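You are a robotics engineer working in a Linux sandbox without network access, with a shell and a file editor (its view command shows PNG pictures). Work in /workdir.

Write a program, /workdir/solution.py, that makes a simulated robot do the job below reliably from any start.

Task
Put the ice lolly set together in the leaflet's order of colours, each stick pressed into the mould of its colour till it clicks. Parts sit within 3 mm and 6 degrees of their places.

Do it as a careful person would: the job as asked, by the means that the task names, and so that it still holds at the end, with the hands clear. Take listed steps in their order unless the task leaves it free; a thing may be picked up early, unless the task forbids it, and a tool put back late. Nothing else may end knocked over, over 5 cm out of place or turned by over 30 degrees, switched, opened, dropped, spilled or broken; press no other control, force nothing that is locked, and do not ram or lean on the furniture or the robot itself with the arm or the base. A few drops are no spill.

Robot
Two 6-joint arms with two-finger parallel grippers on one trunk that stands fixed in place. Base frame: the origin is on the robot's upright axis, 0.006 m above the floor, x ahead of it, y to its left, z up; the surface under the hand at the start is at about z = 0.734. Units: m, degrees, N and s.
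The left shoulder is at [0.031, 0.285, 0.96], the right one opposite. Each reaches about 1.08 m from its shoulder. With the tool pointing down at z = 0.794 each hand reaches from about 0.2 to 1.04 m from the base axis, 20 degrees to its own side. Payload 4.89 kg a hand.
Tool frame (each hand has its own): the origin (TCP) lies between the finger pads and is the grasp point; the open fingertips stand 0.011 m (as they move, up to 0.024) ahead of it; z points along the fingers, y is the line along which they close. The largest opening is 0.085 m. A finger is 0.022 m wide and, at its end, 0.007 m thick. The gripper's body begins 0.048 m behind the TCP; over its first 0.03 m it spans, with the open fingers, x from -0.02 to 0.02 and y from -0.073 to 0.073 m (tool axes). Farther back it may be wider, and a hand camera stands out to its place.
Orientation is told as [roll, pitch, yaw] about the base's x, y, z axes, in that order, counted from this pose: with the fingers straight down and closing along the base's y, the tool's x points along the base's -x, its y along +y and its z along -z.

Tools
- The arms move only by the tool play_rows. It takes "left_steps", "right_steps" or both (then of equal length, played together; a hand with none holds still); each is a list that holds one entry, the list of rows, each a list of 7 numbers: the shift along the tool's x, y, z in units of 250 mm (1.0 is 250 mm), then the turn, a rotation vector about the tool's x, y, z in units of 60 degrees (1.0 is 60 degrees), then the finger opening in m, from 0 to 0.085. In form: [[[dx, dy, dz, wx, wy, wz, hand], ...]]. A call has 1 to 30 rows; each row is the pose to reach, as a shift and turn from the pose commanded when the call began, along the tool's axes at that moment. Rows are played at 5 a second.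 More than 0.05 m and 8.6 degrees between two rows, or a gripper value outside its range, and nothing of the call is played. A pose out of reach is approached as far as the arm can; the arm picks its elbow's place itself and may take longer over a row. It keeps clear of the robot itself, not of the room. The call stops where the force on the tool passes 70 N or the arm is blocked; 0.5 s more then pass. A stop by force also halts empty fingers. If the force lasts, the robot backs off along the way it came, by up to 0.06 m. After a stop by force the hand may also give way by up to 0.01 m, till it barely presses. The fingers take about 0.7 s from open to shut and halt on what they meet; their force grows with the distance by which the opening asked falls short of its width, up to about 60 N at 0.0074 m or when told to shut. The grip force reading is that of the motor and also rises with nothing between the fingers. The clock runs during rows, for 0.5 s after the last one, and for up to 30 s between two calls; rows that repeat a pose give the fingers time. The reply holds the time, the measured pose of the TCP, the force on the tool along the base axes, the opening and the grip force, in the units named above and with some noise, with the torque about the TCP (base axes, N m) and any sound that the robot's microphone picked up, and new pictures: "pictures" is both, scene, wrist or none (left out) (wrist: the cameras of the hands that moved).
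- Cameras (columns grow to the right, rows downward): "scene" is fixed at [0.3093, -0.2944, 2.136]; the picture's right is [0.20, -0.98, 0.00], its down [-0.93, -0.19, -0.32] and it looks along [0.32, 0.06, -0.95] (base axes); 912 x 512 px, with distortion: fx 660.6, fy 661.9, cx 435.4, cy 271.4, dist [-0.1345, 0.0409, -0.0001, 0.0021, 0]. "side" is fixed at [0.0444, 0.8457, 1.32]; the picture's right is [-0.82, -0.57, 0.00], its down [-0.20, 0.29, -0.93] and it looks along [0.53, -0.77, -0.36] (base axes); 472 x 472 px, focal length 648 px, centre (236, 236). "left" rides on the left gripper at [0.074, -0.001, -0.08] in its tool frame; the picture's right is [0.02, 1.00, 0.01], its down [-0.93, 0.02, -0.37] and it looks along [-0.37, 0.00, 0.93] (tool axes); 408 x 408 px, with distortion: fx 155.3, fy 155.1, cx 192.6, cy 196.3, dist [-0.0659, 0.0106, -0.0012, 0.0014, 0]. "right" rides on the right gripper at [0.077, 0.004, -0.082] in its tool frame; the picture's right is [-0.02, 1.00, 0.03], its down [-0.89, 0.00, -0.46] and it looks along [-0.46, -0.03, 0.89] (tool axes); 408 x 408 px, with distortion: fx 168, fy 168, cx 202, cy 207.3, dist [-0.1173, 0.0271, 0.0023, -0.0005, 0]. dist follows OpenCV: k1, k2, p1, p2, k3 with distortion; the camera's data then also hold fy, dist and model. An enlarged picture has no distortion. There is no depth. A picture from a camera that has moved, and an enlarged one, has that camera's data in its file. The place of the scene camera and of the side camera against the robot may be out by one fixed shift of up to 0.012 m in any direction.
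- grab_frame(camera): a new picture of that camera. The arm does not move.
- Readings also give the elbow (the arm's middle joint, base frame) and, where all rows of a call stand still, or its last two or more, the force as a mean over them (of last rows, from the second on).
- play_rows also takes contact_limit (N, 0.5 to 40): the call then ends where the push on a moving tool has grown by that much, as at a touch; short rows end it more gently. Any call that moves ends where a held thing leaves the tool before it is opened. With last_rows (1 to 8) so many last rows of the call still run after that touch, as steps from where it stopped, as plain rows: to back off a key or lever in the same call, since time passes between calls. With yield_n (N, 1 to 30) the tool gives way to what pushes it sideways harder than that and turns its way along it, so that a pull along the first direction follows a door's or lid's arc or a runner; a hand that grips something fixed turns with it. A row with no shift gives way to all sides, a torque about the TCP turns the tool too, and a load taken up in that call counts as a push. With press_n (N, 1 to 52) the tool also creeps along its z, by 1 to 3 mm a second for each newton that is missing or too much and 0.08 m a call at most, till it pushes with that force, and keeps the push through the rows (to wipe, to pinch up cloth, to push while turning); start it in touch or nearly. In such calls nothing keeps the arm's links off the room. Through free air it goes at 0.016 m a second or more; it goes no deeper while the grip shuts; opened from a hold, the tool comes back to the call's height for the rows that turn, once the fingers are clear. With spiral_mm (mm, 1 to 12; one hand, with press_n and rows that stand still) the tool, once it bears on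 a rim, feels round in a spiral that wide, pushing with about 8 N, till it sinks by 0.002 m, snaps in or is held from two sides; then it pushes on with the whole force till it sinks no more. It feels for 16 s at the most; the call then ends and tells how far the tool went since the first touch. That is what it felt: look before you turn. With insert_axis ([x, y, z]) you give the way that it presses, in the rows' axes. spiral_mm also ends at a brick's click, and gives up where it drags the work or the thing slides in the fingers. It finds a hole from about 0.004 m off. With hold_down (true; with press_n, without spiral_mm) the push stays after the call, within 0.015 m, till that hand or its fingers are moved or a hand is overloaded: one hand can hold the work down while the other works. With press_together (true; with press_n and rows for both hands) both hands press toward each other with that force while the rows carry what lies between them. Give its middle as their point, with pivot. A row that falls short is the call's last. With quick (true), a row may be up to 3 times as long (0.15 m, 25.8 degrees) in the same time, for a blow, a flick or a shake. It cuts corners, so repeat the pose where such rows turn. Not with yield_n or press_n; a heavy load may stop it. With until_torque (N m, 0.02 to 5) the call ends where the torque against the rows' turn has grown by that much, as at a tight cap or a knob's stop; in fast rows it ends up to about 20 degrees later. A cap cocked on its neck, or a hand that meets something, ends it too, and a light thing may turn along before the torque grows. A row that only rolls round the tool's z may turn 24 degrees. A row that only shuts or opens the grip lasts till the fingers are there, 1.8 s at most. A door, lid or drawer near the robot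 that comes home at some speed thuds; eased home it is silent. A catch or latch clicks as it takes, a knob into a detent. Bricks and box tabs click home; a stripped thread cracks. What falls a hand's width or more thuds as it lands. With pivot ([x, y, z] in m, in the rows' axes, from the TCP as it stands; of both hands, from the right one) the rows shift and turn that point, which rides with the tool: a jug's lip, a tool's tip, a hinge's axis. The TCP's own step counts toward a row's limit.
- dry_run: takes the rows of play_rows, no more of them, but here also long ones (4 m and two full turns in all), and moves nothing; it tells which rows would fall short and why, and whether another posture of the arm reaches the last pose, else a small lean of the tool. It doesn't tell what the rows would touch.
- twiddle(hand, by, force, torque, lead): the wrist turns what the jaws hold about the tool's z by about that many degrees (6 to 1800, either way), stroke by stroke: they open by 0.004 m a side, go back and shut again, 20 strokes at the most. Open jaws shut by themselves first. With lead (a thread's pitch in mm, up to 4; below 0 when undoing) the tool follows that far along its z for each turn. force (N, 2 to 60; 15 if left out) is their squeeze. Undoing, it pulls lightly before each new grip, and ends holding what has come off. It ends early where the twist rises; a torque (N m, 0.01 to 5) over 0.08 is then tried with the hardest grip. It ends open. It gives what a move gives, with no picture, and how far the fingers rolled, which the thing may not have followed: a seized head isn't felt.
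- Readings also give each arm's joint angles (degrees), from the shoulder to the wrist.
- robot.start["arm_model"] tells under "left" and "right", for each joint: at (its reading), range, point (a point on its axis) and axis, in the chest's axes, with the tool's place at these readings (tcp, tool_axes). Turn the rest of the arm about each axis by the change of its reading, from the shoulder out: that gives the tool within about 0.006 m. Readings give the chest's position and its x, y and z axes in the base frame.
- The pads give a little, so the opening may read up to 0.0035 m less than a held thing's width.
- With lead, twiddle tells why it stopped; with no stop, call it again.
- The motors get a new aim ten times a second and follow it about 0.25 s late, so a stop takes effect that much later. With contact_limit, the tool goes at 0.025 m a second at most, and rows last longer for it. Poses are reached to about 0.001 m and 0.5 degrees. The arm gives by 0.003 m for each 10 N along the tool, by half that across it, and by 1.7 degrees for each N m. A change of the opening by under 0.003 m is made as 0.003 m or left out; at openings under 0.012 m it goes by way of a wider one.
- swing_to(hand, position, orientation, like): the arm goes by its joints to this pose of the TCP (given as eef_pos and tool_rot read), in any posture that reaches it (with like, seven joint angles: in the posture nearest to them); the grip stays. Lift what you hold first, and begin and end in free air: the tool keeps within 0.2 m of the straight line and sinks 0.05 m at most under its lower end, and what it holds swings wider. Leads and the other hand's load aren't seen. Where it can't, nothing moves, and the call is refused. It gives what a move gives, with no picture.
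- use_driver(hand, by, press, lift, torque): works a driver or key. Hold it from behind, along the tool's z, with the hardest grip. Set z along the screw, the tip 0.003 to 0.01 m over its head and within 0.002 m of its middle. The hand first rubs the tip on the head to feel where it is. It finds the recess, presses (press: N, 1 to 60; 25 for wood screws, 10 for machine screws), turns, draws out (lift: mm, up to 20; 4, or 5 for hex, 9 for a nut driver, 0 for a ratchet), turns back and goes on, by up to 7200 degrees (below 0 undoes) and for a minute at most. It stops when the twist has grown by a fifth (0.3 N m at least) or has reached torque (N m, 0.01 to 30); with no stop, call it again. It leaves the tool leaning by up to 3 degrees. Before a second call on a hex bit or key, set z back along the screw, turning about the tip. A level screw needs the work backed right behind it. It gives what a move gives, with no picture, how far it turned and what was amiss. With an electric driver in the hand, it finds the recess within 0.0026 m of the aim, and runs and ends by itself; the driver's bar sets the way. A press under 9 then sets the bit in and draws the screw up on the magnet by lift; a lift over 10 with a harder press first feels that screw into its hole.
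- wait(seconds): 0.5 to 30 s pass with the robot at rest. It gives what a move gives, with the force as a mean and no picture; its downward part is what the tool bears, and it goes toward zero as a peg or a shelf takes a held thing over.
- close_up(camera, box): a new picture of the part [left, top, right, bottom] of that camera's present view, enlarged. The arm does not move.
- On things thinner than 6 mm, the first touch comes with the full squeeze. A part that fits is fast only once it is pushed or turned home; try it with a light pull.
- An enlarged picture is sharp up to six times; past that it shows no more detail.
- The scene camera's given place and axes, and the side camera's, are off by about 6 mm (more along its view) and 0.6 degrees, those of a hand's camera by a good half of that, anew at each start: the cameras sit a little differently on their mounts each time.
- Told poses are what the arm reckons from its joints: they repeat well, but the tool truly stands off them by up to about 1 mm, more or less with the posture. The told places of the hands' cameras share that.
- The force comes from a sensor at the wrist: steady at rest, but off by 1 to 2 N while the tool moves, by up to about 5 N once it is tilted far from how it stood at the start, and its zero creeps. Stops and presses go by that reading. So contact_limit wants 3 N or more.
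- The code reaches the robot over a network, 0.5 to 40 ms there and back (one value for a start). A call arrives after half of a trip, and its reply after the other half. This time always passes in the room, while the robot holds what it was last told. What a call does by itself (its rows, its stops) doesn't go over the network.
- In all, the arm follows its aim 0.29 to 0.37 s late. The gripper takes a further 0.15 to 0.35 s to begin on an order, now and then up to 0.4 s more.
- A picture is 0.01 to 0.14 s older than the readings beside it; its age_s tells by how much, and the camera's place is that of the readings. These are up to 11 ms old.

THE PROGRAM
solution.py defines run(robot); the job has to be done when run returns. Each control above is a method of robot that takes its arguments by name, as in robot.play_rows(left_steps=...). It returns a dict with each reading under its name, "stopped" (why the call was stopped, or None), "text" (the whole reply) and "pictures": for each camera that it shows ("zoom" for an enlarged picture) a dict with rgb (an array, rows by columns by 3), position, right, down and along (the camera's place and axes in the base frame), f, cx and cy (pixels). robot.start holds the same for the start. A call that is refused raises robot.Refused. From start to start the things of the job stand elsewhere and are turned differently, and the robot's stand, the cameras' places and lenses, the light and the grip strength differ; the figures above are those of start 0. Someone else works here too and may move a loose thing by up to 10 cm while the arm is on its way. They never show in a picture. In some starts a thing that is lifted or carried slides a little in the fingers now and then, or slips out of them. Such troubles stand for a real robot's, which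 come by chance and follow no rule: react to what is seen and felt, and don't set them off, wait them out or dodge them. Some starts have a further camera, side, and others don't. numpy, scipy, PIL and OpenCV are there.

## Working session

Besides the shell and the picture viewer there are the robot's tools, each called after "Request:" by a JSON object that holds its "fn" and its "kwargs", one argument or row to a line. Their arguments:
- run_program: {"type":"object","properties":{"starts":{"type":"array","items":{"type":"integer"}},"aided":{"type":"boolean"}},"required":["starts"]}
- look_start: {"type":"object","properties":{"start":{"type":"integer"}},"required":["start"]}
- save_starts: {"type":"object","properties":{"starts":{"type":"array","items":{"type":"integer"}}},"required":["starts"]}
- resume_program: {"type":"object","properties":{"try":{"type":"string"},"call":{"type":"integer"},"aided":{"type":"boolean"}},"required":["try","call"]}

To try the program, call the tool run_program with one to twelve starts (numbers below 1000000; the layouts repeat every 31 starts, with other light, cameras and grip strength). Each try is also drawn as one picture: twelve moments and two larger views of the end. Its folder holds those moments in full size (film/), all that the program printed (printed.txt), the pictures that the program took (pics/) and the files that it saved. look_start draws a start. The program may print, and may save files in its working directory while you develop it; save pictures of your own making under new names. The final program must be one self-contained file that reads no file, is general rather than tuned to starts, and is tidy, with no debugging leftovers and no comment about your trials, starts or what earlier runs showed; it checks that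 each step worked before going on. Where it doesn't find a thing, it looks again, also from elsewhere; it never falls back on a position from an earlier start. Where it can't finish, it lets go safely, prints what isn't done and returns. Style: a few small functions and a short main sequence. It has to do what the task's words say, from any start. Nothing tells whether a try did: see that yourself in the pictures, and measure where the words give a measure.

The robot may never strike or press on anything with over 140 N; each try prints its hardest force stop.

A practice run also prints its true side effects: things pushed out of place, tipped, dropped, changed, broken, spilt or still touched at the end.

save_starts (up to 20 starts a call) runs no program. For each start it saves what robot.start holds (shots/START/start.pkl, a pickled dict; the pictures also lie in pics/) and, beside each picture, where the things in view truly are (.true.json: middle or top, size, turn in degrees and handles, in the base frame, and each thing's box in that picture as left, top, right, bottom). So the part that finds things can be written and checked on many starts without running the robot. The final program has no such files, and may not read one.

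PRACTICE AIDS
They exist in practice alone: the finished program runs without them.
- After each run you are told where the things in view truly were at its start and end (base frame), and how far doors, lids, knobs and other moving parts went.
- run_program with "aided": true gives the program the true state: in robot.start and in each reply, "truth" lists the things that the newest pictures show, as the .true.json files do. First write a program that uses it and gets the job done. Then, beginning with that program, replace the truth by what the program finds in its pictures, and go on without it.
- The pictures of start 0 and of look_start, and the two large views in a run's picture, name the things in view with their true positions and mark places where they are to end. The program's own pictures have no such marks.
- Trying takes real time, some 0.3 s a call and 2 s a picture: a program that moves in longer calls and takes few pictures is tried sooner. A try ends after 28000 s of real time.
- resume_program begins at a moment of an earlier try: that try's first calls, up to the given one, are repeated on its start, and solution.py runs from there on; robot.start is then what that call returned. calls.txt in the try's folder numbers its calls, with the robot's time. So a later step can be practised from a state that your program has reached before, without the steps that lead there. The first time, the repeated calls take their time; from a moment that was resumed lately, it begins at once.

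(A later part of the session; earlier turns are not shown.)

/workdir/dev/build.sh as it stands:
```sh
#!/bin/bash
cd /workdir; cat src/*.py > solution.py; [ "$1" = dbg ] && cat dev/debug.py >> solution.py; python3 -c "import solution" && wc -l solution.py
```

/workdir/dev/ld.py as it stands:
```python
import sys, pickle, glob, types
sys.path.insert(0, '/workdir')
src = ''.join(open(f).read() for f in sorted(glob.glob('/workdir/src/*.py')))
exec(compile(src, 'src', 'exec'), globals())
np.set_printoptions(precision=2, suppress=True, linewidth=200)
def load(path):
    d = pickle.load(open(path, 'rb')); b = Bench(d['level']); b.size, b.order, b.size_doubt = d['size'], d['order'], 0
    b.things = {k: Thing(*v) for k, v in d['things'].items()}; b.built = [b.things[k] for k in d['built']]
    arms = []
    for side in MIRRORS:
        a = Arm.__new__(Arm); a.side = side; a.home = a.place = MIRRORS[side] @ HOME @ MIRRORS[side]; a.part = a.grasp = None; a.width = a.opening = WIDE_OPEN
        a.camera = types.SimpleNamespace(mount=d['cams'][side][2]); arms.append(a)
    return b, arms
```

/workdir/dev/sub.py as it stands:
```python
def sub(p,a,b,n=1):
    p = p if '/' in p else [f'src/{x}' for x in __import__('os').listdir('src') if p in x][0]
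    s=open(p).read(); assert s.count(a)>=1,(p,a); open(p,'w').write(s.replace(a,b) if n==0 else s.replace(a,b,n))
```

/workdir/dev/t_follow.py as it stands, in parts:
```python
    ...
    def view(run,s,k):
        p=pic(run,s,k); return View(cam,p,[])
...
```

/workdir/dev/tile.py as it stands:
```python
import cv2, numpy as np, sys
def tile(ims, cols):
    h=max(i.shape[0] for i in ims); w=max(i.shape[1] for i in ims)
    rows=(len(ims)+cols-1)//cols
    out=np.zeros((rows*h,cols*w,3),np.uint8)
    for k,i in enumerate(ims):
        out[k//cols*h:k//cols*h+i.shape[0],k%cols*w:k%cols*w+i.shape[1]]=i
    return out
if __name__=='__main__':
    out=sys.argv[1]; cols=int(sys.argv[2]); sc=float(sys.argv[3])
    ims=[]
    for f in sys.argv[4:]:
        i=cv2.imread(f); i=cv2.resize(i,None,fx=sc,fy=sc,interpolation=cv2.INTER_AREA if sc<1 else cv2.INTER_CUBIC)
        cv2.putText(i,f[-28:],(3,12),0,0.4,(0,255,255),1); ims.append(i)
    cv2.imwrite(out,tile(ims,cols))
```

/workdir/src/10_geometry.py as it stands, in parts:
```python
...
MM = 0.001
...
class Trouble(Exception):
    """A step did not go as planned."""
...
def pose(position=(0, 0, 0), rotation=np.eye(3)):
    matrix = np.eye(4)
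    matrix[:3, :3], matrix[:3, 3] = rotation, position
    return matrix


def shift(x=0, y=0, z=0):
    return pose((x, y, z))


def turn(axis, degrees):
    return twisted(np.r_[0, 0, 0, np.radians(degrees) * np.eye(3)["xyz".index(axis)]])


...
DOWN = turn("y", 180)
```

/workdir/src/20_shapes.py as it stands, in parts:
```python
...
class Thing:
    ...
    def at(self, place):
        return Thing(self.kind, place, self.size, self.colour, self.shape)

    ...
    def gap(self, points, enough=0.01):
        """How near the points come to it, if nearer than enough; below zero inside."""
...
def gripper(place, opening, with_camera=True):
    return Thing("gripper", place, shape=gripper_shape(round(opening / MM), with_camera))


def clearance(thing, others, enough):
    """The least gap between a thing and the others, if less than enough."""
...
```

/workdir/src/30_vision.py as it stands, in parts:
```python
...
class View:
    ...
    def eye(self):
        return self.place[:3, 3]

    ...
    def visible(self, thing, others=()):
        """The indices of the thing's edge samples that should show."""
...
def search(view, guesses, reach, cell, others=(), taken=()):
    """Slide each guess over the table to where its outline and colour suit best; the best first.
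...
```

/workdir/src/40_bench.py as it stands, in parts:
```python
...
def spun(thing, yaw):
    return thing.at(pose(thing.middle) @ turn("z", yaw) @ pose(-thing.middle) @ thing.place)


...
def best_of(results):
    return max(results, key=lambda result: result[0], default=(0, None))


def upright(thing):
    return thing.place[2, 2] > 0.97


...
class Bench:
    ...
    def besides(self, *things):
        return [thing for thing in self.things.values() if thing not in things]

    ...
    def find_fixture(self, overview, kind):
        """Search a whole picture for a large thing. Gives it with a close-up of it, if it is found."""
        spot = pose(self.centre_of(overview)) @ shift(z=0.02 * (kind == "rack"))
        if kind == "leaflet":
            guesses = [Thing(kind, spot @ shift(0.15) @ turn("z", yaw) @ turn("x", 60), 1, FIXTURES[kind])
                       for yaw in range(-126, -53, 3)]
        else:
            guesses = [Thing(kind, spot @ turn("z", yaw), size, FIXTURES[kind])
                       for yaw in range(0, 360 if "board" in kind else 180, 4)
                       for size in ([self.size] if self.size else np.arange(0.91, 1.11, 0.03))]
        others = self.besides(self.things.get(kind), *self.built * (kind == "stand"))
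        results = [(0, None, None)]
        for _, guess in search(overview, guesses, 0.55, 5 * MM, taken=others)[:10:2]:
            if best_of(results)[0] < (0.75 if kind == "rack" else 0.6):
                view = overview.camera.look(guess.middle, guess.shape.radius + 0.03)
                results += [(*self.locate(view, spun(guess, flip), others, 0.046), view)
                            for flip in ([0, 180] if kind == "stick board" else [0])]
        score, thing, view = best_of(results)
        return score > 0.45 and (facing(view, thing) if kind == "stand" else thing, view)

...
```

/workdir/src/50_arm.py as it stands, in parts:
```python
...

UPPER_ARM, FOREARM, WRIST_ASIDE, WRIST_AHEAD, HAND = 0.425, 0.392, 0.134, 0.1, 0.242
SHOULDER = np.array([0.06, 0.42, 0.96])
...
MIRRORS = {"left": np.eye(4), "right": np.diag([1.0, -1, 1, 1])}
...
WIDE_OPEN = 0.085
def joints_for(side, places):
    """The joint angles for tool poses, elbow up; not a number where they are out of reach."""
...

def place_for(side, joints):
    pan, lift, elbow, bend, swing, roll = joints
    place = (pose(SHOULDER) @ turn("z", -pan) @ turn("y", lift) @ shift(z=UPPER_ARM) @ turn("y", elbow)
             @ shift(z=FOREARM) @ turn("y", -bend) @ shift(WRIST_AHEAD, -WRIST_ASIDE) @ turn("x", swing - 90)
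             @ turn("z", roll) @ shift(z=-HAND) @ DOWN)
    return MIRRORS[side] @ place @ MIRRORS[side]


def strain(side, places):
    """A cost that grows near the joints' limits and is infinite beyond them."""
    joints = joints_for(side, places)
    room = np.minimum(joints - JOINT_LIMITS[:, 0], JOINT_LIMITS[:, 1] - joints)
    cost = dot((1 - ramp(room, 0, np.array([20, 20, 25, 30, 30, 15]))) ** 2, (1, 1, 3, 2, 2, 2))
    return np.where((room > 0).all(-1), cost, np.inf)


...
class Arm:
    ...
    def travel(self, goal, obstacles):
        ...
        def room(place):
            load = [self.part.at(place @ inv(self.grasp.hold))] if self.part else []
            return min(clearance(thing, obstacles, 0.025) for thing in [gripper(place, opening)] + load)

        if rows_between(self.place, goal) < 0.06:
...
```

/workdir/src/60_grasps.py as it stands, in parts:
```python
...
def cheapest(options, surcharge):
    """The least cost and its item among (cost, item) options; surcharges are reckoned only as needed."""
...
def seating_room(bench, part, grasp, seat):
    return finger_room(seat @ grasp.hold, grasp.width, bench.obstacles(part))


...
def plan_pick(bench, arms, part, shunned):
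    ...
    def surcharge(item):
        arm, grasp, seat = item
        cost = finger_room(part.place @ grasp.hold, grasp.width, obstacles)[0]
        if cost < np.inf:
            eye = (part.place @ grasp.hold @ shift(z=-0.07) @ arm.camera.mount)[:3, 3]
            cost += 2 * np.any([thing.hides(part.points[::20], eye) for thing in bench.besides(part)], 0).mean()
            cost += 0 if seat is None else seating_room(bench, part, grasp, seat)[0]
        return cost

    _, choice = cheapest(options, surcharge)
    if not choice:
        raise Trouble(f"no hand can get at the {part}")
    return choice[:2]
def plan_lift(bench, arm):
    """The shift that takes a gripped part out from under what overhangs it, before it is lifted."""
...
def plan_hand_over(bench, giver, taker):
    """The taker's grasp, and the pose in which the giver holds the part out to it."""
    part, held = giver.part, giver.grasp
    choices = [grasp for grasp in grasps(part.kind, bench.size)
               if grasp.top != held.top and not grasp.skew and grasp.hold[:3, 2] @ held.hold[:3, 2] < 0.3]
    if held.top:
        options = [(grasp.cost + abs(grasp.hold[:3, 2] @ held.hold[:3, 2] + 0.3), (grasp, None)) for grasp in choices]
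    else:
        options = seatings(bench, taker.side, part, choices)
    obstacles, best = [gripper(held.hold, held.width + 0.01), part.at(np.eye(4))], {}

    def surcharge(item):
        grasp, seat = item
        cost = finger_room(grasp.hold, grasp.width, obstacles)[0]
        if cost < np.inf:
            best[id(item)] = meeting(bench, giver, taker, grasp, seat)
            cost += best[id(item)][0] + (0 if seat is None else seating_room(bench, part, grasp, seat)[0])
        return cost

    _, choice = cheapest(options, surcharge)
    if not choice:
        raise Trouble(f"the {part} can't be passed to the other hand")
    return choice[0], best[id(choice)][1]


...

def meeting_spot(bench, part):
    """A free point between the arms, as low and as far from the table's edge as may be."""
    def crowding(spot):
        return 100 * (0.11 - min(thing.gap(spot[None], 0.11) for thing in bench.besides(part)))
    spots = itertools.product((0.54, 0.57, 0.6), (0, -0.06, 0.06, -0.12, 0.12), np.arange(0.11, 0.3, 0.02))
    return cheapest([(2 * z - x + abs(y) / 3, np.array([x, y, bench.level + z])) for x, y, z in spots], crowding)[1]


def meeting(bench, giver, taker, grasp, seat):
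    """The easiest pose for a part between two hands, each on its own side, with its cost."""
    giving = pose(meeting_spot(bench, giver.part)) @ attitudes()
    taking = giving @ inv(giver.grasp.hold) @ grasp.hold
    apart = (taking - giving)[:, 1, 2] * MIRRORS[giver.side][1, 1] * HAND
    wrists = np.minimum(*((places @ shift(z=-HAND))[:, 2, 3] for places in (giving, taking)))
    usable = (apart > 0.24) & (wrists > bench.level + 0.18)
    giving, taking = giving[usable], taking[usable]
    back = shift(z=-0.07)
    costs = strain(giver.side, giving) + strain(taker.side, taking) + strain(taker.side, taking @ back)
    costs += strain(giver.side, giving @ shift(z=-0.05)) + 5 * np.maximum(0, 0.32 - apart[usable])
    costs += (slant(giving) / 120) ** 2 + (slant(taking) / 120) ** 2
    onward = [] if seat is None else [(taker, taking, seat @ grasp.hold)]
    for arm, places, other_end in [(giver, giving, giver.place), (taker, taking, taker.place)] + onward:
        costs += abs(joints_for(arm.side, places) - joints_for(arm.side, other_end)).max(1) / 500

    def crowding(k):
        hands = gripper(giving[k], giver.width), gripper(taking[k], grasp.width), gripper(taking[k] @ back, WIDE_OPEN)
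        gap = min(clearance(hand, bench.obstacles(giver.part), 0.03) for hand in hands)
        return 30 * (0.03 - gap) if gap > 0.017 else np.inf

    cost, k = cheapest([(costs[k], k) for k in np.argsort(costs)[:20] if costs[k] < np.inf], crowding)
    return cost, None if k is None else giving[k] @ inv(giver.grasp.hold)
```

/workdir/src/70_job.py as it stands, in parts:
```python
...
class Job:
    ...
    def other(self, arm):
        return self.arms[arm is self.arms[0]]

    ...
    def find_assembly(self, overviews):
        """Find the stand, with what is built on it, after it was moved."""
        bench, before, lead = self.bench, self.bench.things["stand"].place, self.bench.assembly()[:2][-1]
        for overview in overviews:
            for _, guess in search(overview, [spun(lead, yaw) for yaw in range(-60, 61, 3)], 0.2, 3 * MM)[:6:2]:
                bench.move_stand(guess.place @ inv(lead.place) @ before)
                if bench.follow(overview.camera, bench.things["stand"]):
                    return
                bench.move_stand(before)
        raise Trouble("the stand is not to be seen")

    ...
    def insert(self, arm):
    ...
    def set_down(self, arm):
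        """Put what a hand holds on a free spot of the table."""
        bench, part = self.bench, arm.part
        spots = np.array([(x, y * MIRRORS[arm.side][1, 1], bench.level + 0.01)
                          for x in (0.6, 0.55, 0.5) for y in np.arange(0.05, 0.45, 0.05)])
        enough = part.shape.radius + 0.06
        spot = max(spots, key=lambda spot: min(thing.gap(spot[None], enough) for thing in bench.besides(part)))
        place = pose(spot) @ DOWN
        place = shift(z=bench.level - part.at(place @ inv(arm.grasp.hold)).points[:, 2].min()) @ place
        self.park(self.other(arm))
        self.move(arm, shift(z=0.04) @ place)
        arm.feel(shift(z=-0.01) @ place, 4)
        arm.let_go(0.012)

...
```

```bash
cd /workdir && export OMP_NUM_THREADS=1 && cat dev/t_plan.py; dev/lg 025 64 55 135 170; dev/lg 025 36 85 260 150 | grep -v " \. \| stand \|SEATED\|press\|feel"
```

```text
# dry planning of a whole job on recorded benches
import sys,time; sys.path.insert(0,'/workdir/dev')
from ld import *
def dry(path):
    b,arms=load(path); out=[]; t0=time.time()
    for n in ['rack']+[f'{c} {k}' for k in RESTS for c in b.order]:
        p=b.things.get(n)
        if not p: out.append('MISSING'); continue
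        try:
            for a in arms: a.place=a.home; a.part=None
            a,g=plan_pick(b,arms,p,[]); a.place=p.place@g.hold; a.part,a.grasp,a.width=p,g,g.width
            s=a.side[0]+('' if not g.skew else f'[sk{g.skew}]')+('' if g.cost<1.6 else f'[c{g.cost:.1f}]'); fr=finger_room(a.place,g.width,b.obstacles())[0]
            if fr>2.4: s+=f'[room{fr:.1f}]'
            aside=plan_lift(b,a)
            if aside.any(): s+=f'[aside{norm(aside)*1000:.0f}]'
            a.place=pose(aside+(0,0,.07))@a.place
            for _ in range(4):
                p.place=a.place@inv(a.grasp.hold)
                c=best_seating(b,a.side,p,[a.grasp])[0]
                if p.kind=='rack' or c<best_seating(b,a.side,p,grasps(p.kind,b.size))[0]+2.5*HAND_OVER_COST: break
                t=arms[a is arms[0]]; g,pl=plan_hand_over(b,a,t); q=pl@a.grasp.hold
                s+=f'>({q[0,3]*100:.0f},{q[1,3]*100:.0f},{(q[2,3]-b.level)*100:.0f};{slant(q):.0f},{slant(pl@g.hold):.0f})'
                a.part=None; a.place=a.home; a=t; a.part,a.grasp,a.width,a.place=p,g,g.width,pl@g.hold
            out.append(s+f'{c:.0f}')
        except Trouble as e: out.append('!!'+str(e))
        p.place=b.seat(p); b.built.append(p)
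    print(path.split('/')[1],*out,'%.0fs'%(time.time()-t0),flush=True)
if __name__=='__main__':
    for d in sys.argv[1:]: dry(sorted(glob.glob(d+'/bench*'))[0])
[46 #56] found [('purple mould', 0.87, 0.0), ('blue mould', 0.82, 0.1), ('green mould', 0.77, 0.3), ('orange mould', 0.85, 0.1), ('yellow mould', 0.87, 0.3), ('red mould'
[46 #56] found [('purple stick', 0.86, 0.0), ('green stick', 0.86, 0.2), ('yellow stick', 0.87, 0.2), ('blue stick', 0.83, 0.1), ('orange stick', 0.89, 0.2), ('red stick'
[46 #56] surveyed, missing [] level 0.7386 size 0.9609
[46 #56] plan rack left top w16 skew 0 lean 0 cost 1.0 slant 0 room [0.3 3. ] 1.2s
[67 #58] follow left rack True 0.9 moved [0.3 -0.1 -0. ] err [0.2 -0.2 -0.6] tilt 0/0 d7
[67 #58] plan rack left top w16 skew 0 lean 0 cost 1.0 slant 0 room [0.3 3. ] 0.7s
[75 #62] gripped 15.9/16.3
[77 #63] . left {} [872.4 364.8 847. ] F [0.3 -1.1 -0.4] g 0.0059 r7 held thing left the too 
[77 #63] !! rack: the rack slipped out of the fingers
[81 #67] stand True 0.74 moved [-0. -0. 0.1] d8
[81 #86] fixture rack False 0.28 False
[96 #89] fixture rack True 0.94 d9
[100 #90] surveyed, missing [] level 0.7386 size 0.9609
[100 #90] !! rack: the left camera can't be brought to look there
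[100 #93] stand True 0.74 moved [-0. -0. 0.] d10
[100 #110] fixture rack True 0.95 d11
[100 #110] surveyed, missing [] level 0.7386 size 0.9609
[110 #112] follow left rack True 0.96 moved [0.4 0.6 -0.4] err [0.4 -0.4 -0.5] tilt 0/0 d12
[110 #112] plan rack left top w56 skew 0 lean 0 cost 1.2 slant 0 room [0.2 3. ] 0.9s
[113 #114] follow left rack True 0.97 moved [-0. -0.2 -0. ] err [0.4 -0.5 -0.5] tilt 0/0 d13
[113 #114] plan rack left top w56 skew 0 lean 0 cost 1.2 slant 0 room [0.2 3. ] 0.9s
[121 #118] gripped 55.5/55.7
[127 #121] held 0.8 slid [0.1 -0.1 0.6 0.2 0.6 0.1] err [0.2 -0.1 -0.3] tilt 1/1 d14
[127 #122] stand True 0.64 moved [-0.4 -0.4 0.6] d15
[131 #124] feel False [0.3 0.6 -0.9]
[131 #124] press False [0.3 0.6 -0.9]
[134 #127] stand True 0.71 moved [0.4 -0.7 -0.9] d16
[134 #127] SEATED rack 0.8 [-0.2 -0.1 -0.3] err [-0.2 -0.3 -0.6] tilt 0/0 d17
[134 #127] plan green mould right top w45 skew 0 lean 0 cost 0.0 slant 1 room [0. 6.] 0.2s
[148 #132] follow right green mould True 0.85 moved [0. 0.7 0.4] err [0.1 0.9 0.7] tilt 1/0 d18
[148 #132] plan green mould right top w45 skew 0 lean 0 cost 0.0 slant 1 room [0. 6.] 0.1s
[121 #90] plan yellow mould left top w49 skew 0 lean 10 cost 0.0 slant 10 room [0. 6.] 0.1s
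[125 #92] follow left yellow mould False 0.34 moved [0. 0. 0.] err [-79.9 13.1 38.1] tilt 1/86 d17
[125 #92] !! yellow mould: the yellow mould is not where it was
[135 #111] found [('yellow mould', 0.9, 0.1)]
[135 #111] surveyed, missing [] level 0.7495 size 1.0465
[140 #113] follow left yellow mould True 0.89 moved [2.4 1.3 -2.6] err [-0.1 0.3 1.2] tilt 86/86 d19
[140 #113] plan yellow mould left low w42 skew 0 lean 110 cost 0.5 slant 24 room [1.3 3. ] 0.2s
[143 #115] follow left yellow mould True 0.93 moved [-0.3 0.7 -0. ] err [-0.4 1. 1.2] tilt 85/86 d20
[143 #115] plan yellow mould left low w42 skew 0 lean 110 cost 0.5 slant 25 room [1.4 3. ] 0.1s
[151 #119] gripped 42.1/41.9
[153 #120] hand over top w49 skew 0 lean 0 cost 0.0 slants 60 50 0.9s
[159 #123] held 0.82 slid [-0.3 -0.2 1.8 0.2 0.5 0.1] err [-0.4 0.6 -0.3] tilt 51/51 d21
[165 #125] taker sees 0.78 [0. -0.7 -2.9 -0.2 -0.3 0.1] err [1.3 -1.3 1.3] tilt 51/50 d22
[172 #129] gripped 49.3/49.2
[182 #134] held 0.79 slid [0.3 0. 0.4 -0.3 -0.3 -0.3] err [-0.3 -0.1 2.3] tilt 0/0 d23
[190 #140] plan blue mould left top w49 skew 0 lean 0 cost 0.0 slant 0 room [0. 6.] 0.3s
[201 #144] follow left blue mould True 0.82 moved [-0. 0.3 -0.6] err [-0.9 -0.7 0.5] tilt 0/0 d27
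[201 #144] plan blue mould left top w49 skew 0 lean 0 cost 0.0 slant 0 room [0. 6.] 0.2s
[208 #148] gripped 49.3/49.2
[213 #151] held 0.74 slid [-0.1 -0.2 0.2 -0.2 -0.1 0.2] err [-0.5 0.2 0.1] tilt 0/0 d28
[223 #157] plan green mould right top w28 skew 0 lean 20 cost 0.1 slant 20 room [0. 6.] 0.1s
[236 #162] follow right green mould True 0.8 moved [0.7 0.1 -1.6] err [-1.6 0.4 2.7] tilt 0/0 d32
[236 #162] plan green mould right top w28 skew 0 lean 20 cost 0.1 slant 20 room [0. 6.] 0.1s
[244 #166] gripped 28.4/28.3
[246 #167] hand over low w42 skew 0 lean 100 cost 0.0 slants 60 47 1.7s
[254 #170] held 0.55 slid [0.1 -0.1 0.1 -0. -0.2 0. ] err [4.5 -3.2 2.9] tilt 71/72 d33
[257 #172] taker sees 0.53 [1.6 1.7 -0.9 -0.2 -1.2 17.7] err [6.1 -3.5 1.6] tilt 70/72 d34
[266 #178] !! green mould: the fingers shut to 46.4 mm, not on the green mould
[278 #183] set down
[287 #200] found [('green mould', 0.86, 0.1)]
[287 #200] surveyed, missing [] level 0.7495 size 1.0465
[292 #202] follow right green mould True 0.89 moved [0.6 0.8 -1.5] err [0.2 0. 0.8] tilt 86/86 d36
[292 #202] plan green mould right low w21 skew 0 lean 90 cost 0.0 slant 4 room [0. 6.] 0.1s
[294 #204] follow right green mould True 0.9 moved [-0.5 -0.3 -0.3] err [-0.2 -0.2 0.6] tilt 85/86 d37
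[294 #204] plan green mould right low w21 skew 0 lean 90 cost 0.0 slant 5 room [0. 6.] 0.1s
[302 #208] gripped 20.9/20.9
[304 #209] hand over top w49 skew 0 lean 0 cost 0.0 slants 50 42 0.5s
[308 #211] held 0.8 slid [-0. 0.2 0.3 0.3 0.4 -0.1] err [-1. -0.7 0.9] tilt 43/42 d38
[311 #213] taker sees 0.75 [1.7 1.2 -0.6 0.3 -0.8 -0.1] err [0.5 0. 1. ] tilt 43/42 d39
[319 #217] gripped 49.7/49.2
[327 #221] !! green mould: the green mould slipped out of the fingers
[332 #237] found [('green mould', 0.81, 0.1)]
[332 #237] surveyed, missing [] level 0.7495 size 1.0465
[339 #239] follow left green mould True 0.83 moved [0.3 0.7 -1.6] err [-0.4 0.3 1.1] tilt 85/86 d41
[339 #239] plan green mould left low w42 skew 0 lean 90 cost 0.0 slant 5 room [0. 6.] 0.1s
[342 #241] follow left green mould True 0.73 moved [-0.5 0.1 0.1] err [-1. 0.4 1.3] tilt 85/86 d42
[342 #241] plan green mould left low w42 skew 0 lean 90 cost 0.0 slant 5 room [0. 6.] 0.1s
[350 #245] gripped 42.1/41.9
[352 #246] hand over top w49 skew 0 lean 0 cost 0.0 slants 50 42 0.5s
[359 #249] held 0.84 slid [-1. 0.1 1.4 0.7 -0.4 0.4] err [-0.2 -0. -0.1] tilt 42/42 d43
[362 #251] taker sees 0.8 [0.4 -0.2 -2.5 -0. -0.6 -0.4] err [-0.3 -1.7 1.8] tilt 43/42 d44
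[370 #255] gripped 49.7/49.2
[380 #260] held 0.75 slid [0.4 0.1 10. -0. 4.2 0.1] err [0.5 0.6 0.8] tilt 4/5 d45
```

```bash
cd /workdir && ls runs/025_start64/pics | sed -n 50,75p | tr '\n' ' '; sed -n 63,70p runs/025_start64/calls.txt | cut -c1-100; python3 dev/tile.py v/a.jpg 3 0.55 runs/025_start64/d009.jpg runs/025_start64/d011.jpg $(ls runs/025_start64/pics/*png | grep -E "/0(65|80|81|82)_")
```

```text
035_zoom.png 036_zoom.json 036_zoom.png 039_zoom.json 039_zoom.png 040_zoom.json 040_zoom.png 043_zoom.json 043_zoom.png 044_zoom.json 044_zoom.png 045_zoom.json 045_zoom.png 046_zoom.json 046_zoom.png 047_zoom.json 047_zoom.png 048_zoom.json 048_zoom.png 050_zoom.json 050_zoom.png 051_zoom.json 051_zoom.png 052_zoom.json 052_zoom.png 053_zoom.json 63 76.9 s play_rows
64 81.4 s play_rows
65 81.4 s close_up
66 81.5 s close_up
67 81.7 s close_up
68 81.8 s close_up
69 82.0 s close_up
70 82.1 s close_up
```

View /workdir/v/a.jpg

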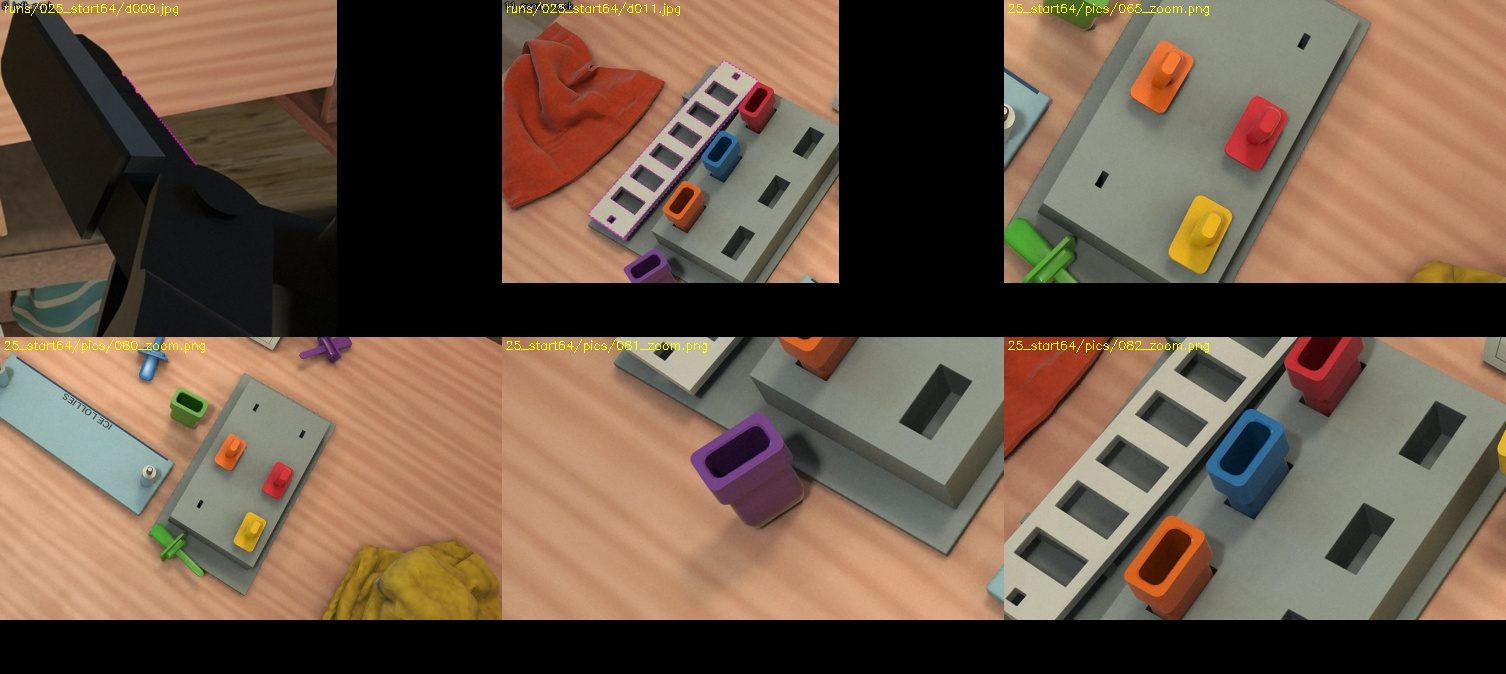

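```bash
cd /workdir && export OMP_NUM_THREADS=1 && python3 - <<'E'
import sys; sys.path.insert(0,'dev')
from sub import sub
sub('40_', '''def upright(''', '''def varied(results, count):
    """The best few among ranked guesses that clearly differ from each other."""
    chosen = []
    for _, guess in results:
        if len(chosen) < count and all(abs(guess.points - other.points).max() > 0.02 for other in chosen):
            chosen.append(guess)
    return chosen


def upright(''')
sub('40_', "in search(overview, guesses, 0.55, 5 * MM, taken=others)[:10:2]:", "in varied(search(overview, guesses, 0.55, 5 * MM, taken=others * (kind != \"rack\")), 6):")
sub('40_', "for _, guess in varied(", "for guess in varied(")
sub('40_', "        score, thing, view = best_of(results)\n        return score > 0.45 and (facing", "        score, thing, view = best_of(results)\n        return score > 0.45 and len(view.visible(thing)) > 120 and (facing")
sub('70_', "for _, guess in search(overview, [spun(lead, yaw) for yaw in range(-60, 61, 3)], 0.2, 3 * MM)[:6:2]:", "for guess in varied(search(overview, [spun(lead, yaw) for yaw in range(-60, 61, 3)], 0.2, 3 * MM), 4):")
s=open('src/60_grasps.py').read()
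a=s.index('def meeting_spot(')
s=s[:a]+'''def meeting_spots(bench, part):
    """Low, free points between the arms with their costs: a near one, and one well away from the table's edge."""
    def crowding(spot):
        return 100 * (0.11 - min(thing.gap(spot[None], 0.11) for thing in bench.besides(part)))

    ys, heights = np.arange(-0.18, 0.19, 0.06), np.arange(0.11, 0.3, 0.02)
    return [cheapest([(15 * max(0, 0.8 - x) + abs(y) + 10 * z, np.array([x, y, bench.level + z]))
                      for x, y, z in itertools.product(xs, ys, heights)], crowding)
            for xs in (np.arange(0.54, 0.67, 0.03), np.arange(0.76, 0.95, 0.03))]


'''+s[s.index('def meeting(bench'):]
open('src/60_grasps.py','w').write(s)
sub('60_', "def meeting(bench, giver, taker, grasp, seat):", "def meeting(bench, spot, giver, taker, grasp, seat):")
sub('60_', "pose(meeting_spot(bench, giver.part))", "pose(spot)")
sub('60_', '''    obstacles, best = [gripper(held.hold, held.width + 0.01), part.at(np.eye(4))], {}

    def surcharge(item):
        grasp, seat = item
''', '''    options = [(cost + extra, (*item, spot)) for extra, spot in meeting_spots(bench, part) for cost, item in options]
    obstacles, best = [gripper(held.hold, held.width + 0.01), part.at(np.eye(4))], {}

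    def surcharge(item):
        grasp, seat, spot = item
''')
sub('60_', "meeting(bench, giver, taker, grasp, seat)\n", "meeting(bench, spot, giver, taker, grasp, seat)\n")
E
cat dev/t_fix.py; python3 dev/t_plan.py runs/025_start{30,32,36,37,38,39} > /tmp/a & python3 dev/t_plan.py runs/025_start{40,41,42,43,44,64} > /tmp/b; wait; cat /tmp/a /tmp/b | sed -E 's/ [lr][0-9]( [lr][0-9])*/ ./g'
```

```text
from t_pads import *
import time
for s in (5,1,2,3,4,6,7,12):
    b0,_=load(sorted(glob.glob(f'runs/018_start{s}/bench*'))[0])
    cl=[int(l.split()[0]) for l in open(f'runs/018_start{s}/calls.txt') if 'close_up' in l]
    cam=Camera.__new__(Camera); cam.error,cam.gains,cam.hues,cam.arm=np.eye(4),np.ones(3),dict(HUES),None
    ov=View(cam,pic('018',s,cl[0])); cu=View(cam,pic('018',s,cl[1])); n=[]
    cam.look=lambda p,r:(n.append(p),cu)[1]
    b=Bench(.74); t0=time.time(); r=b.find_fixture(ov,'rack')
    print(s,len(n),round(time.time()-t0,1),r and ((r[0].middle-b0.things['rack'].middle)*1000,round(r[0].size,3),round(b0.size,3),round(settle(cu,r[0],[],.004)[0],2)),[(p-b0.things['rack'].middle)*1000 for p in n])
    if s==5: cv2.imwrite('v/a.jpg',np.vstack([over(cu,[r[0]],1),over(ov,[r[0]],1)]))
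025_start30 . r>(94,-6,13;60,58)0 r>(94,-6,13;60,49)0 . r>(94,-6,13;50,52)0 12s
025_start32 l[c1.9]2 . r[aside10]>(94,6,11;50,52)0 l[aside10]>(94,6,11;50,48)0 r>(94,-0,11;50,57)2 . r[sk-36][c7.7]>(94,0,11;50,50)1 23s
025_start36 . r>(94,-6,13;50,42)>(94,-6,13;50,42)0 . r[sk-12][c4.7]>(94,0,11;40,43)0 r>(94,0,11;60,47)0 r[c2.0]>(94,0,11;70,58)0 r>(94,-0,11;70,50)0 . 18s
025_start37 . l>(94,-12,11;60,41)0 . l>(94,-12,11;60,41)>(94,-12,11;40,52)0 . r>(94,-12,11;40,62)0 r>(94,-12,11;40,62)0 . r>(94,-12,11;50,74)0 . 22s
025_start38 . r[sk12][c4.2]>(94,0,11;70,58)0 . r>(94,0,11;60,49)0 . r>(94,-0,11;40,42)1 7s
025_start39 . r>(91,-12,11;50,52)0 . r>(91,-12,11;50,42)0 . r>(91,-12,11;50,52)0 r>(91,-12,11;50,52)0 14sTraceback (most recent call last):
  File "/workdir/dev/t_plan.py", line 29, in <module>
    for d in sys.argv[1:]: dry(sorted(glob.glob(d+'/bench*'))[0])
                           ~~~^^^^^^^^^^^^^^^^^^^^^^^^^^^^^^^^^^^
  File "/workdir/dev/t_plan.py", line 11, in dry
    a,g=plan_pick(b,arms,p,[]); a.place=p.place@g.hold; a.part,a.grasp,a.width=p,g,g.width
        ~~~~~~~~~^^^^^^^^^^^^^
  File "src", line 1148, in plan_pick
  File "src", line 1141, in best_seating
  File "src", line 1128, in seatings
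  File "src", line 699, in seat
KeyError: 'purple mould'
```

```bash
cd /workdir && export OMP_NUM_THREADS=1 && python3 - <<'E'
import sys; sys.path.insert(0,'dev')
from sub import sub
sub('60_', "100 * (0.11 - min(thing.gap(spot[None], 0.11) for", "100 * (0.09 - min(thing.gap(spot[None], 0.09) for")
sub('60_', "15 * max(0, 0.8 - x) + abs(y)", "max(15 * (0.8 - x), 3 * (x - 0.8)) + abs(y)")
sub('60_', "np.arange(0.76, 0.95, 0.03)", "np.arange(0.76, 0.95, 0.02)")
sub('60_', "        gap = min(clearance(hand, bench.obstacles(giver.part), 0.03) for hand in hands)", "        load = giver.part.at(giving[k] @ inv(giver.grasp.hold))\n        gap = min(clearance(thing, bench.obstacles(giver.part), 0.03) for thing in (*hands, load))")
sub('dev/t_plan.py', "if not p: out", "if not p or (p.kind=='stick' and p.colour+' mould' not in b.things): out")
E
python3 dev/t_plan.py runs/025_start{30,32,36,37,38,39} > /tmp/a & python3 dev/t_plan.py runs/025_start{40,41,42,43,44,64} > /tmp/b; wait; cat /tmp/a /tmp/b | sed -E 's/ [lr][0-9]( [lr][0-9])*/ ./g'; grep -h "missing \['" runs/02[35]*/log.txt | cut -c1-80; python3 dev/t_parts.py 025/40+ | grep -i "purple\|025"
```

```text
025_start30 . r>(88,-6,11;60,60)0 r>(88,-6,11;70,42)0 . r>(88,-6,11;70,42)0 32s
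025_start32 l[c1.9]2 . r[aside10]>(90,6,11;50,50)0 l[aside10]>(90,6,11;40,52)0 r>(66,-12,11;50,70)0 . r[sk-36][c7.7]>(90,0,11;50,54)0 34s
025_start36 . r>(92,-6,11;50,42)>(66,0,11;60,50)0 . r[sk-12][c4.7]>(90,6,11;40,43)0 r>(90,6,11;50,55)0 r[c2.0]>(90,6,11;60,74)0 r>(90,6,11;50,73)0 . 40s
025_start37 . l>(88,-12,11;50,40)0 . l>(88,-12,11;40,50)>(88,-12,11;50,40)0 . r>(88,-12,11;50,50)0 r>(88,-12,11;50,50)0 . r>(66,6,11;70,50)0 . 47s
025_start38 . r[sk12][c4.2]>(88,-6,11;60,60)0 . r>(88,-6,11;50,50)0 . r>(88,-6,11;40,40)1 13s
025_start39 . r>(84,-18,11;50,50)0 . r>(84,-18,11;50,40)0 . r>(80,-18,11;60,47)0 r>(80,-18,11;60,47)0 31s
025_start40 . MISSING . r[c1.9]>(86,12,11;50,50)>(66,-6,11;70,69)3 r>(86,12,11;50,61)0 r>(86,12,11;50,42)0 MISSING . 22s
025_start41 . r>(86,6,11;50,66)0 r>(86,6,11;50,40)0 r>(86,6,11;50,73)0 r>(86,6,11;50,52)0 . 10s
025_start42 . l>(82,-6,11;40,50)0 . r>(82,-6,11;50,50)0 . r>(82,-6,11;60,43)0 . r>(82,-6,11;60,52)0 r[sk-12][c6.7]>(82,-6,11;40,52)0 21s
025_start43 . l>(94,6,11;40,56)0 l>(94,6,11;60,49)>(94,6,11;70,69)2 . r>(94,6,11;50,48)0 r[c1.9]>(94,6,11;50,42)>(66,6,11;70,60)4 r>(94,6,11;50,52)0 r>(94,6,11;60,47)0 . 35s
025_start44 . l>(90,-12,11;50,42)0 . r>(88,6,11;50,42)0 r>(88,6,11;50,52)0 r>(86,0,11;50,50)0 r>(86,0,11;40,40)0 . 7s
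025_start64 . r>(90,6,11;50,52)0 . r>(90,-0,11;40,42)0 . r>(66,6,11;70,69)1 14s
[847 #538] surveyed, missing ['red stick'] level 0.7338 size 0.9771
[876 #566] surveyed, missing ['red stick'] level 0.7338 size 0.9771
[42 #72] surveyed, missing ['purple mould'] level 0.7288 size 0.9677
   [0.65 0.34] purple mould 3 0.49 (array([669., 345., 753.]), 87, np.float32(0.0))
   [0.65 0.34] purple stick 7 0 None
   [0.65 0.34] purple mould 25 0.51 (array([679., 338., 774.]), 19, np.float32(0.1))
   [0.65 0.34] purple stick 25 0.36 (array([664., 344., 764.]), 50, np.float32(0.1))
   [ 1.05 -0.18] purple mould 3 0 None
   [ 1.05 -0.18] purple stick 7 0.88 (array([1048., -188.,  746.]), 104, np.float32(0.1))
   [0.69 0.34] purple mould 3 0.48 (array([669., 345., 753.]), 87, np.float32(0.0))
   [0.69 0.34] purple stick 7 0 None
   [0.69 0.34] purple mould 25 0.54 (array([672., 345., 755.]), 95, np.float32(0.1))
   [0.69 0.34] purple stick 25 0.45 (array([676., 340., 774.]), 27, np.float32(0.1))
025 40 ['purple mould'] 47
```

```bash
cd /workdir && export OMP_NUM_THREADS=1 && python3 - <<'E'
import sys; sys.path.insert(0,'dev')
from sub import sub
s=open('src/50_arm.py').read()
a=s.index('def place_for('); b=s.index('def strain(')
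s=s[:a]+'''def chain(side, joints):
    """The poses of the elbow, of the wrist's three joints and of the tool, for joint angles."""
    pan, lift, elbow, bend, swing, roll = joints
    links = [pose(SHOULDER) @ turn("z", -pan) @ turn("y", lift) @ shift(z=UPPER_ARM),
             turn("y", elbow) @ shift(z=FOREARM), turn("y", -bend) @ shift(y=-WRIST_ASIDE), shift(WRIST_AHEAD),
             turn("x", swing - 90) @ turn("z", roll) @ shift(z=-HAND) @ DOWN]
    return MIRRORS[side] @ list(itertools.accumulate(links, np.matmul)) @ MIRRORS[side]


def arm_room(side, place, obstacles):
    """The gap between the obstacles and the forearm and wrist, for a tool pose."""
    corners = chain(side, joints_for(side, place))[:4, :3, 3]
    points = np.linspace(corners[:-1], corners[1:], 12).reshape(-1, 3)
    return min(thing.gap(points, 0.1) for thing in obstacles) - LINK_RADIUS


'''+s[b:]
s=s.replace("place_for(side, joints)","chain(side, joints)[-1]").replace("WRIST_AHEAD, HAND = 0.425, 0.392, 0.134, 0.1, 0.242","WRIST_AHEAD, HAND, LINK_RADIUS = 0.425, 0.392, 0.134, 0.1, 0.242, 0.05")
open('src/50_arm.py','w').write(s)
sub('dev/t_plan.py', "            aside=plan_lift(b,a)\n", "            ar=arm_room(a.side,a.place,b.obstacles())\n            if ar<.04: s+=f'[ARM{ar*1000:.0f}]'\n            aside=plan_lift(b,a)\n")
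sub('dev/t_plan.py', "                a.part=None; a.place=a.home;", "                ar=min(arm_room(a.side,q,b.obstacles()),arm_room(t.side,pl@g.hold,b.obstacles()))\n                if ar<.04: s+=f'[MARM{ar*1000:.0f}]'\n                a.part=None; a.place=a.home;")
E
python3 dev/t_plan.py runs/025_start{30,32,36,37,38,39} runs/023_start{18,19,26,27} > /tmp/a & python3 dev/t_plan.py runs/025_start{40,41,42,43,44,64} runs/023_start{29,31,34,35,45,9} > /tmp/b; wait; cat /tmp/a /tmp/b | while read l; do echo $l | grep -oE "^[^ ]+|M?ARM-?[0-9]+|!!.{20}" | tr '\n' ' '; echo; done
```

```text
025_start30 MARM-20 MARM-34 
025_start32 
025_start36 MARM17 MARM16 
025_start37 MARM3 
025_start38 
025_start39 
023_start18 
023_start19 MARM26 MARM37 
023_start26 
023_start27 MARM39 
025_start40 
025_start41 MARM9 
025_start42 MARM22 
025_start43 MARM23 MARM-26 MARM10 
025_start44 
025_start64 ARM32 ARM-6 
023_start29 
023_start31 
023_start34 
023_start35 MARM37 
023_start45 
023_start9 MARM19 
```

```bash
cd /workdir && export OMP_NUM_THREADS=1 && python3 - <<'E'
import sys; sys.path.insert(0,'dev')
from sub import sub
sub('60_', '''            cost += 0 if seat is None else seating_room(bench, part, grasp, seat)[0]
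        return cost

    _, choice = cheapest(options, surcharge)
    if not choice:
        raise Trouble(f"no hand''', '''            cost += 200 * max(0, 0.015 - arm_room(arm.side, part.place @ grasp.hold, obstacles))
            cost += 0 if seat is None else seating_room(bench, part, grasp, seat)[0]
        return cost

    _, choice = cheapest(options, surcharge)
    if not choice:
        raise Trouble(f"no hand''')
s=open('src/60_grasps.py').read()
a=s.index('    def crowding(k):')
s=s[:a]+'''    def crowding(k):
        gap = min(arm_room(giver.side, giving[k], obstacles), arm_room(taker.side, taking[k], obstacles), 0.03)
        for thing in (gripper(giving[k], giver.width), giver.part.at(giving[k] @ inv(giver.grasp.hold)),
                      gripper(taking[k], grasp.width), gripper(taking[k] @ back, WIDE_OPEN)):
            if gap < 0.017 or (gap := clearance(thing, obstacles, gap)) < 0.017:
                return np.inf
        return 30 * (0.03 - gap)

    obstacles = bench.obstacles(giver.part)
    cost, k = cheapest([(costs[k], k) for k in np.argsort(costs)[:60] if costs[k] < np.inf], crowding)
    return cost, None if k is None else giving[k] @ inv(giver.grasp.hold)
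'''
open('src/60_grasps.py','w').write(s)
sub('60_', "np.arange(0.11, 0.3, 0.02)", "np.arange(0.12, 0.3, 0.02)")
sub('50_', '''            return min(clearance(thing, obstacles, 0.025) for thing in [gripper(place, opening)] + load)
''', '''            gaps = [clearance(thing, obstacles, 0.025) for thing in [gripper(place, opening)] + load]
            return min(*gaps, arm_room(self.side, place, obstacles) + 0.01)
''')
E
python3 dev/t_plan.py runs/025_start{30,32,36,37,38,39} > /tmp/a & python3 dev/t_plan.py runs/025_start{40,41,42,43,44,64} > /tmp/b; wait; cat /tmp/a /tmp/b | sed -E 's/ [lr][0-9]( [lr][0-9])*/ ./g'; dev/lg 023 19 105 135 150
```

```text
025_start30 . r>(88,-6,12;60,55)0 r>(88,-6,12;60,49)[MARM32]0 . r>(88,-6,12;60,49)[MARM21]0 20s
025_start32 l[c1.9]2 . r[aside10]>(90,6,12;50,50)0 l[aside10]>(90,6,12;40,52)0 r>(90,0,12;50,52)2 . r[sk-36][c7.7]>(90,0,12;50,54)0 16s
025_start36 . r>(92,-6,12;50,48)>(92,-6,12;60,66)0 . r[sk-12][c4.7]>(90,6,12;40,43)0 r>(90,6,12;50,55)0 r[c2.0]>(90,6,12;60,74)[MARM21]0 r>(90,6,12;50,71)[MARM30]0 . 23s
025_start37 . l>(80,12,14;40,50)0 . l>(80,12,14;50,52)[MARM38]>(80,12,14;60,43)[MARM20]0 . r>(80,12,14;40,61)0 r>(80,12,14;50,65)0 . r>(80,12,14;50,75)0 . 22s
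025_start38 . r[sk12][c4.2]>(88,-6,12;60,62)0 . r>(88,-6,12;50,50)0 . r>(88,-6,12;40,42)1 8s
025_start39 . r>(80,-18,12;50,50)0 . r>(80,-18,12;50,40)0 . r>(80,-18,12;50,50)0 r>(80,-18,12;70,42)0 18s
025_start40 . MISSING . r[c1.9]>(86,12,12;50,50)>(66,-12,14;80,78)[MARM34]1 r>(86,12,12;60,50)[MARM25]0 r>(86,12,12;50,42)0 MISSING . 13s
025_start41 . r>(86,6,12;50,66)0 r>(86,6,12;50,42)0 r>(86,6,12;50,66)0 r>(86,6,12;50,52)0 . 6s
025_start42 . l>(82,-6,12;40,50)0 . r>(82,-6,12;50,52)0 . r>(82,-6,12;50,50)0 . r>(82,-6,12;70,50)[MARM-1]0 r[sk-12][c6.7]>(82,-6,12;50,40)0 11s
025_start43 . l>(84,-12,14;40,50)0 l>(84,-12,14;60,48)>(84,-12,14;50,62)0 . r>(80,18,14;50,42)0 r[c1.9]>(80,18,14;40,52)>(80,18,14;80,60)[MARM26]3 r>(80,18,14;50,50)0 r>(80,18,14;50,51)[MARM35]0 . 23s
025_start44 . l>(90,-12,12;50,42)0 . r>(88,6,12;50,42)0 r>(88,6,12;50,57)0 r>(86,0,12;50,50)0 r>(86,0,12;40,40)0 . 6s
025_start64 . r>(90,0,12;50,52)0 . r[ARM32]>(90,-0,12;40,42)0 . r[ARM36]>(66,6,12;70,70)0 7s
[143 #105] hand over top w28 skew 0 lean 30 cost 0.5 slants 50 42 0.5s
[151 #108] held 0.78 slid [-0. 0.1 2.8 0.1 -0.6 0.1] err [0.2 -0.6 -0.2] tilt 58/58 d13
[155 #110] taker sees 0.8 [0.6 1.2 -0.1 0.3 -0.4 0.1] err [-0.5 -0.5 0.6] tilt 58/58 d14
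[162 #114] gripped 28.3/28.2
[173 #119] held 0.62 slid [3.4 -0.1 3.6 -0.1 -6.8 0. ] err [1.4 0.7 -1.2] tilt 7/3 d15
[173 #120] stand True 0.76 moved [0.2 1.2 -0.3] d16
[173 #120] !! purple mould: the right arm finds no clear way
[181 #122] . right {cl 4} [600.2 -49.9 841. ] F [-0.1 -0.1 1.9] g 0.0283 r13 force on the tool chan 
[181 #122] feel True [290.6 -207.3 -22.3]
[184 #124] set down
[188 #128] stand True 0.69 moved [-0.2 -1.1 0.3] d17
```

```bash
cd /workdir && dev/build.sh dbg
```

```text
1772 solution.py
```

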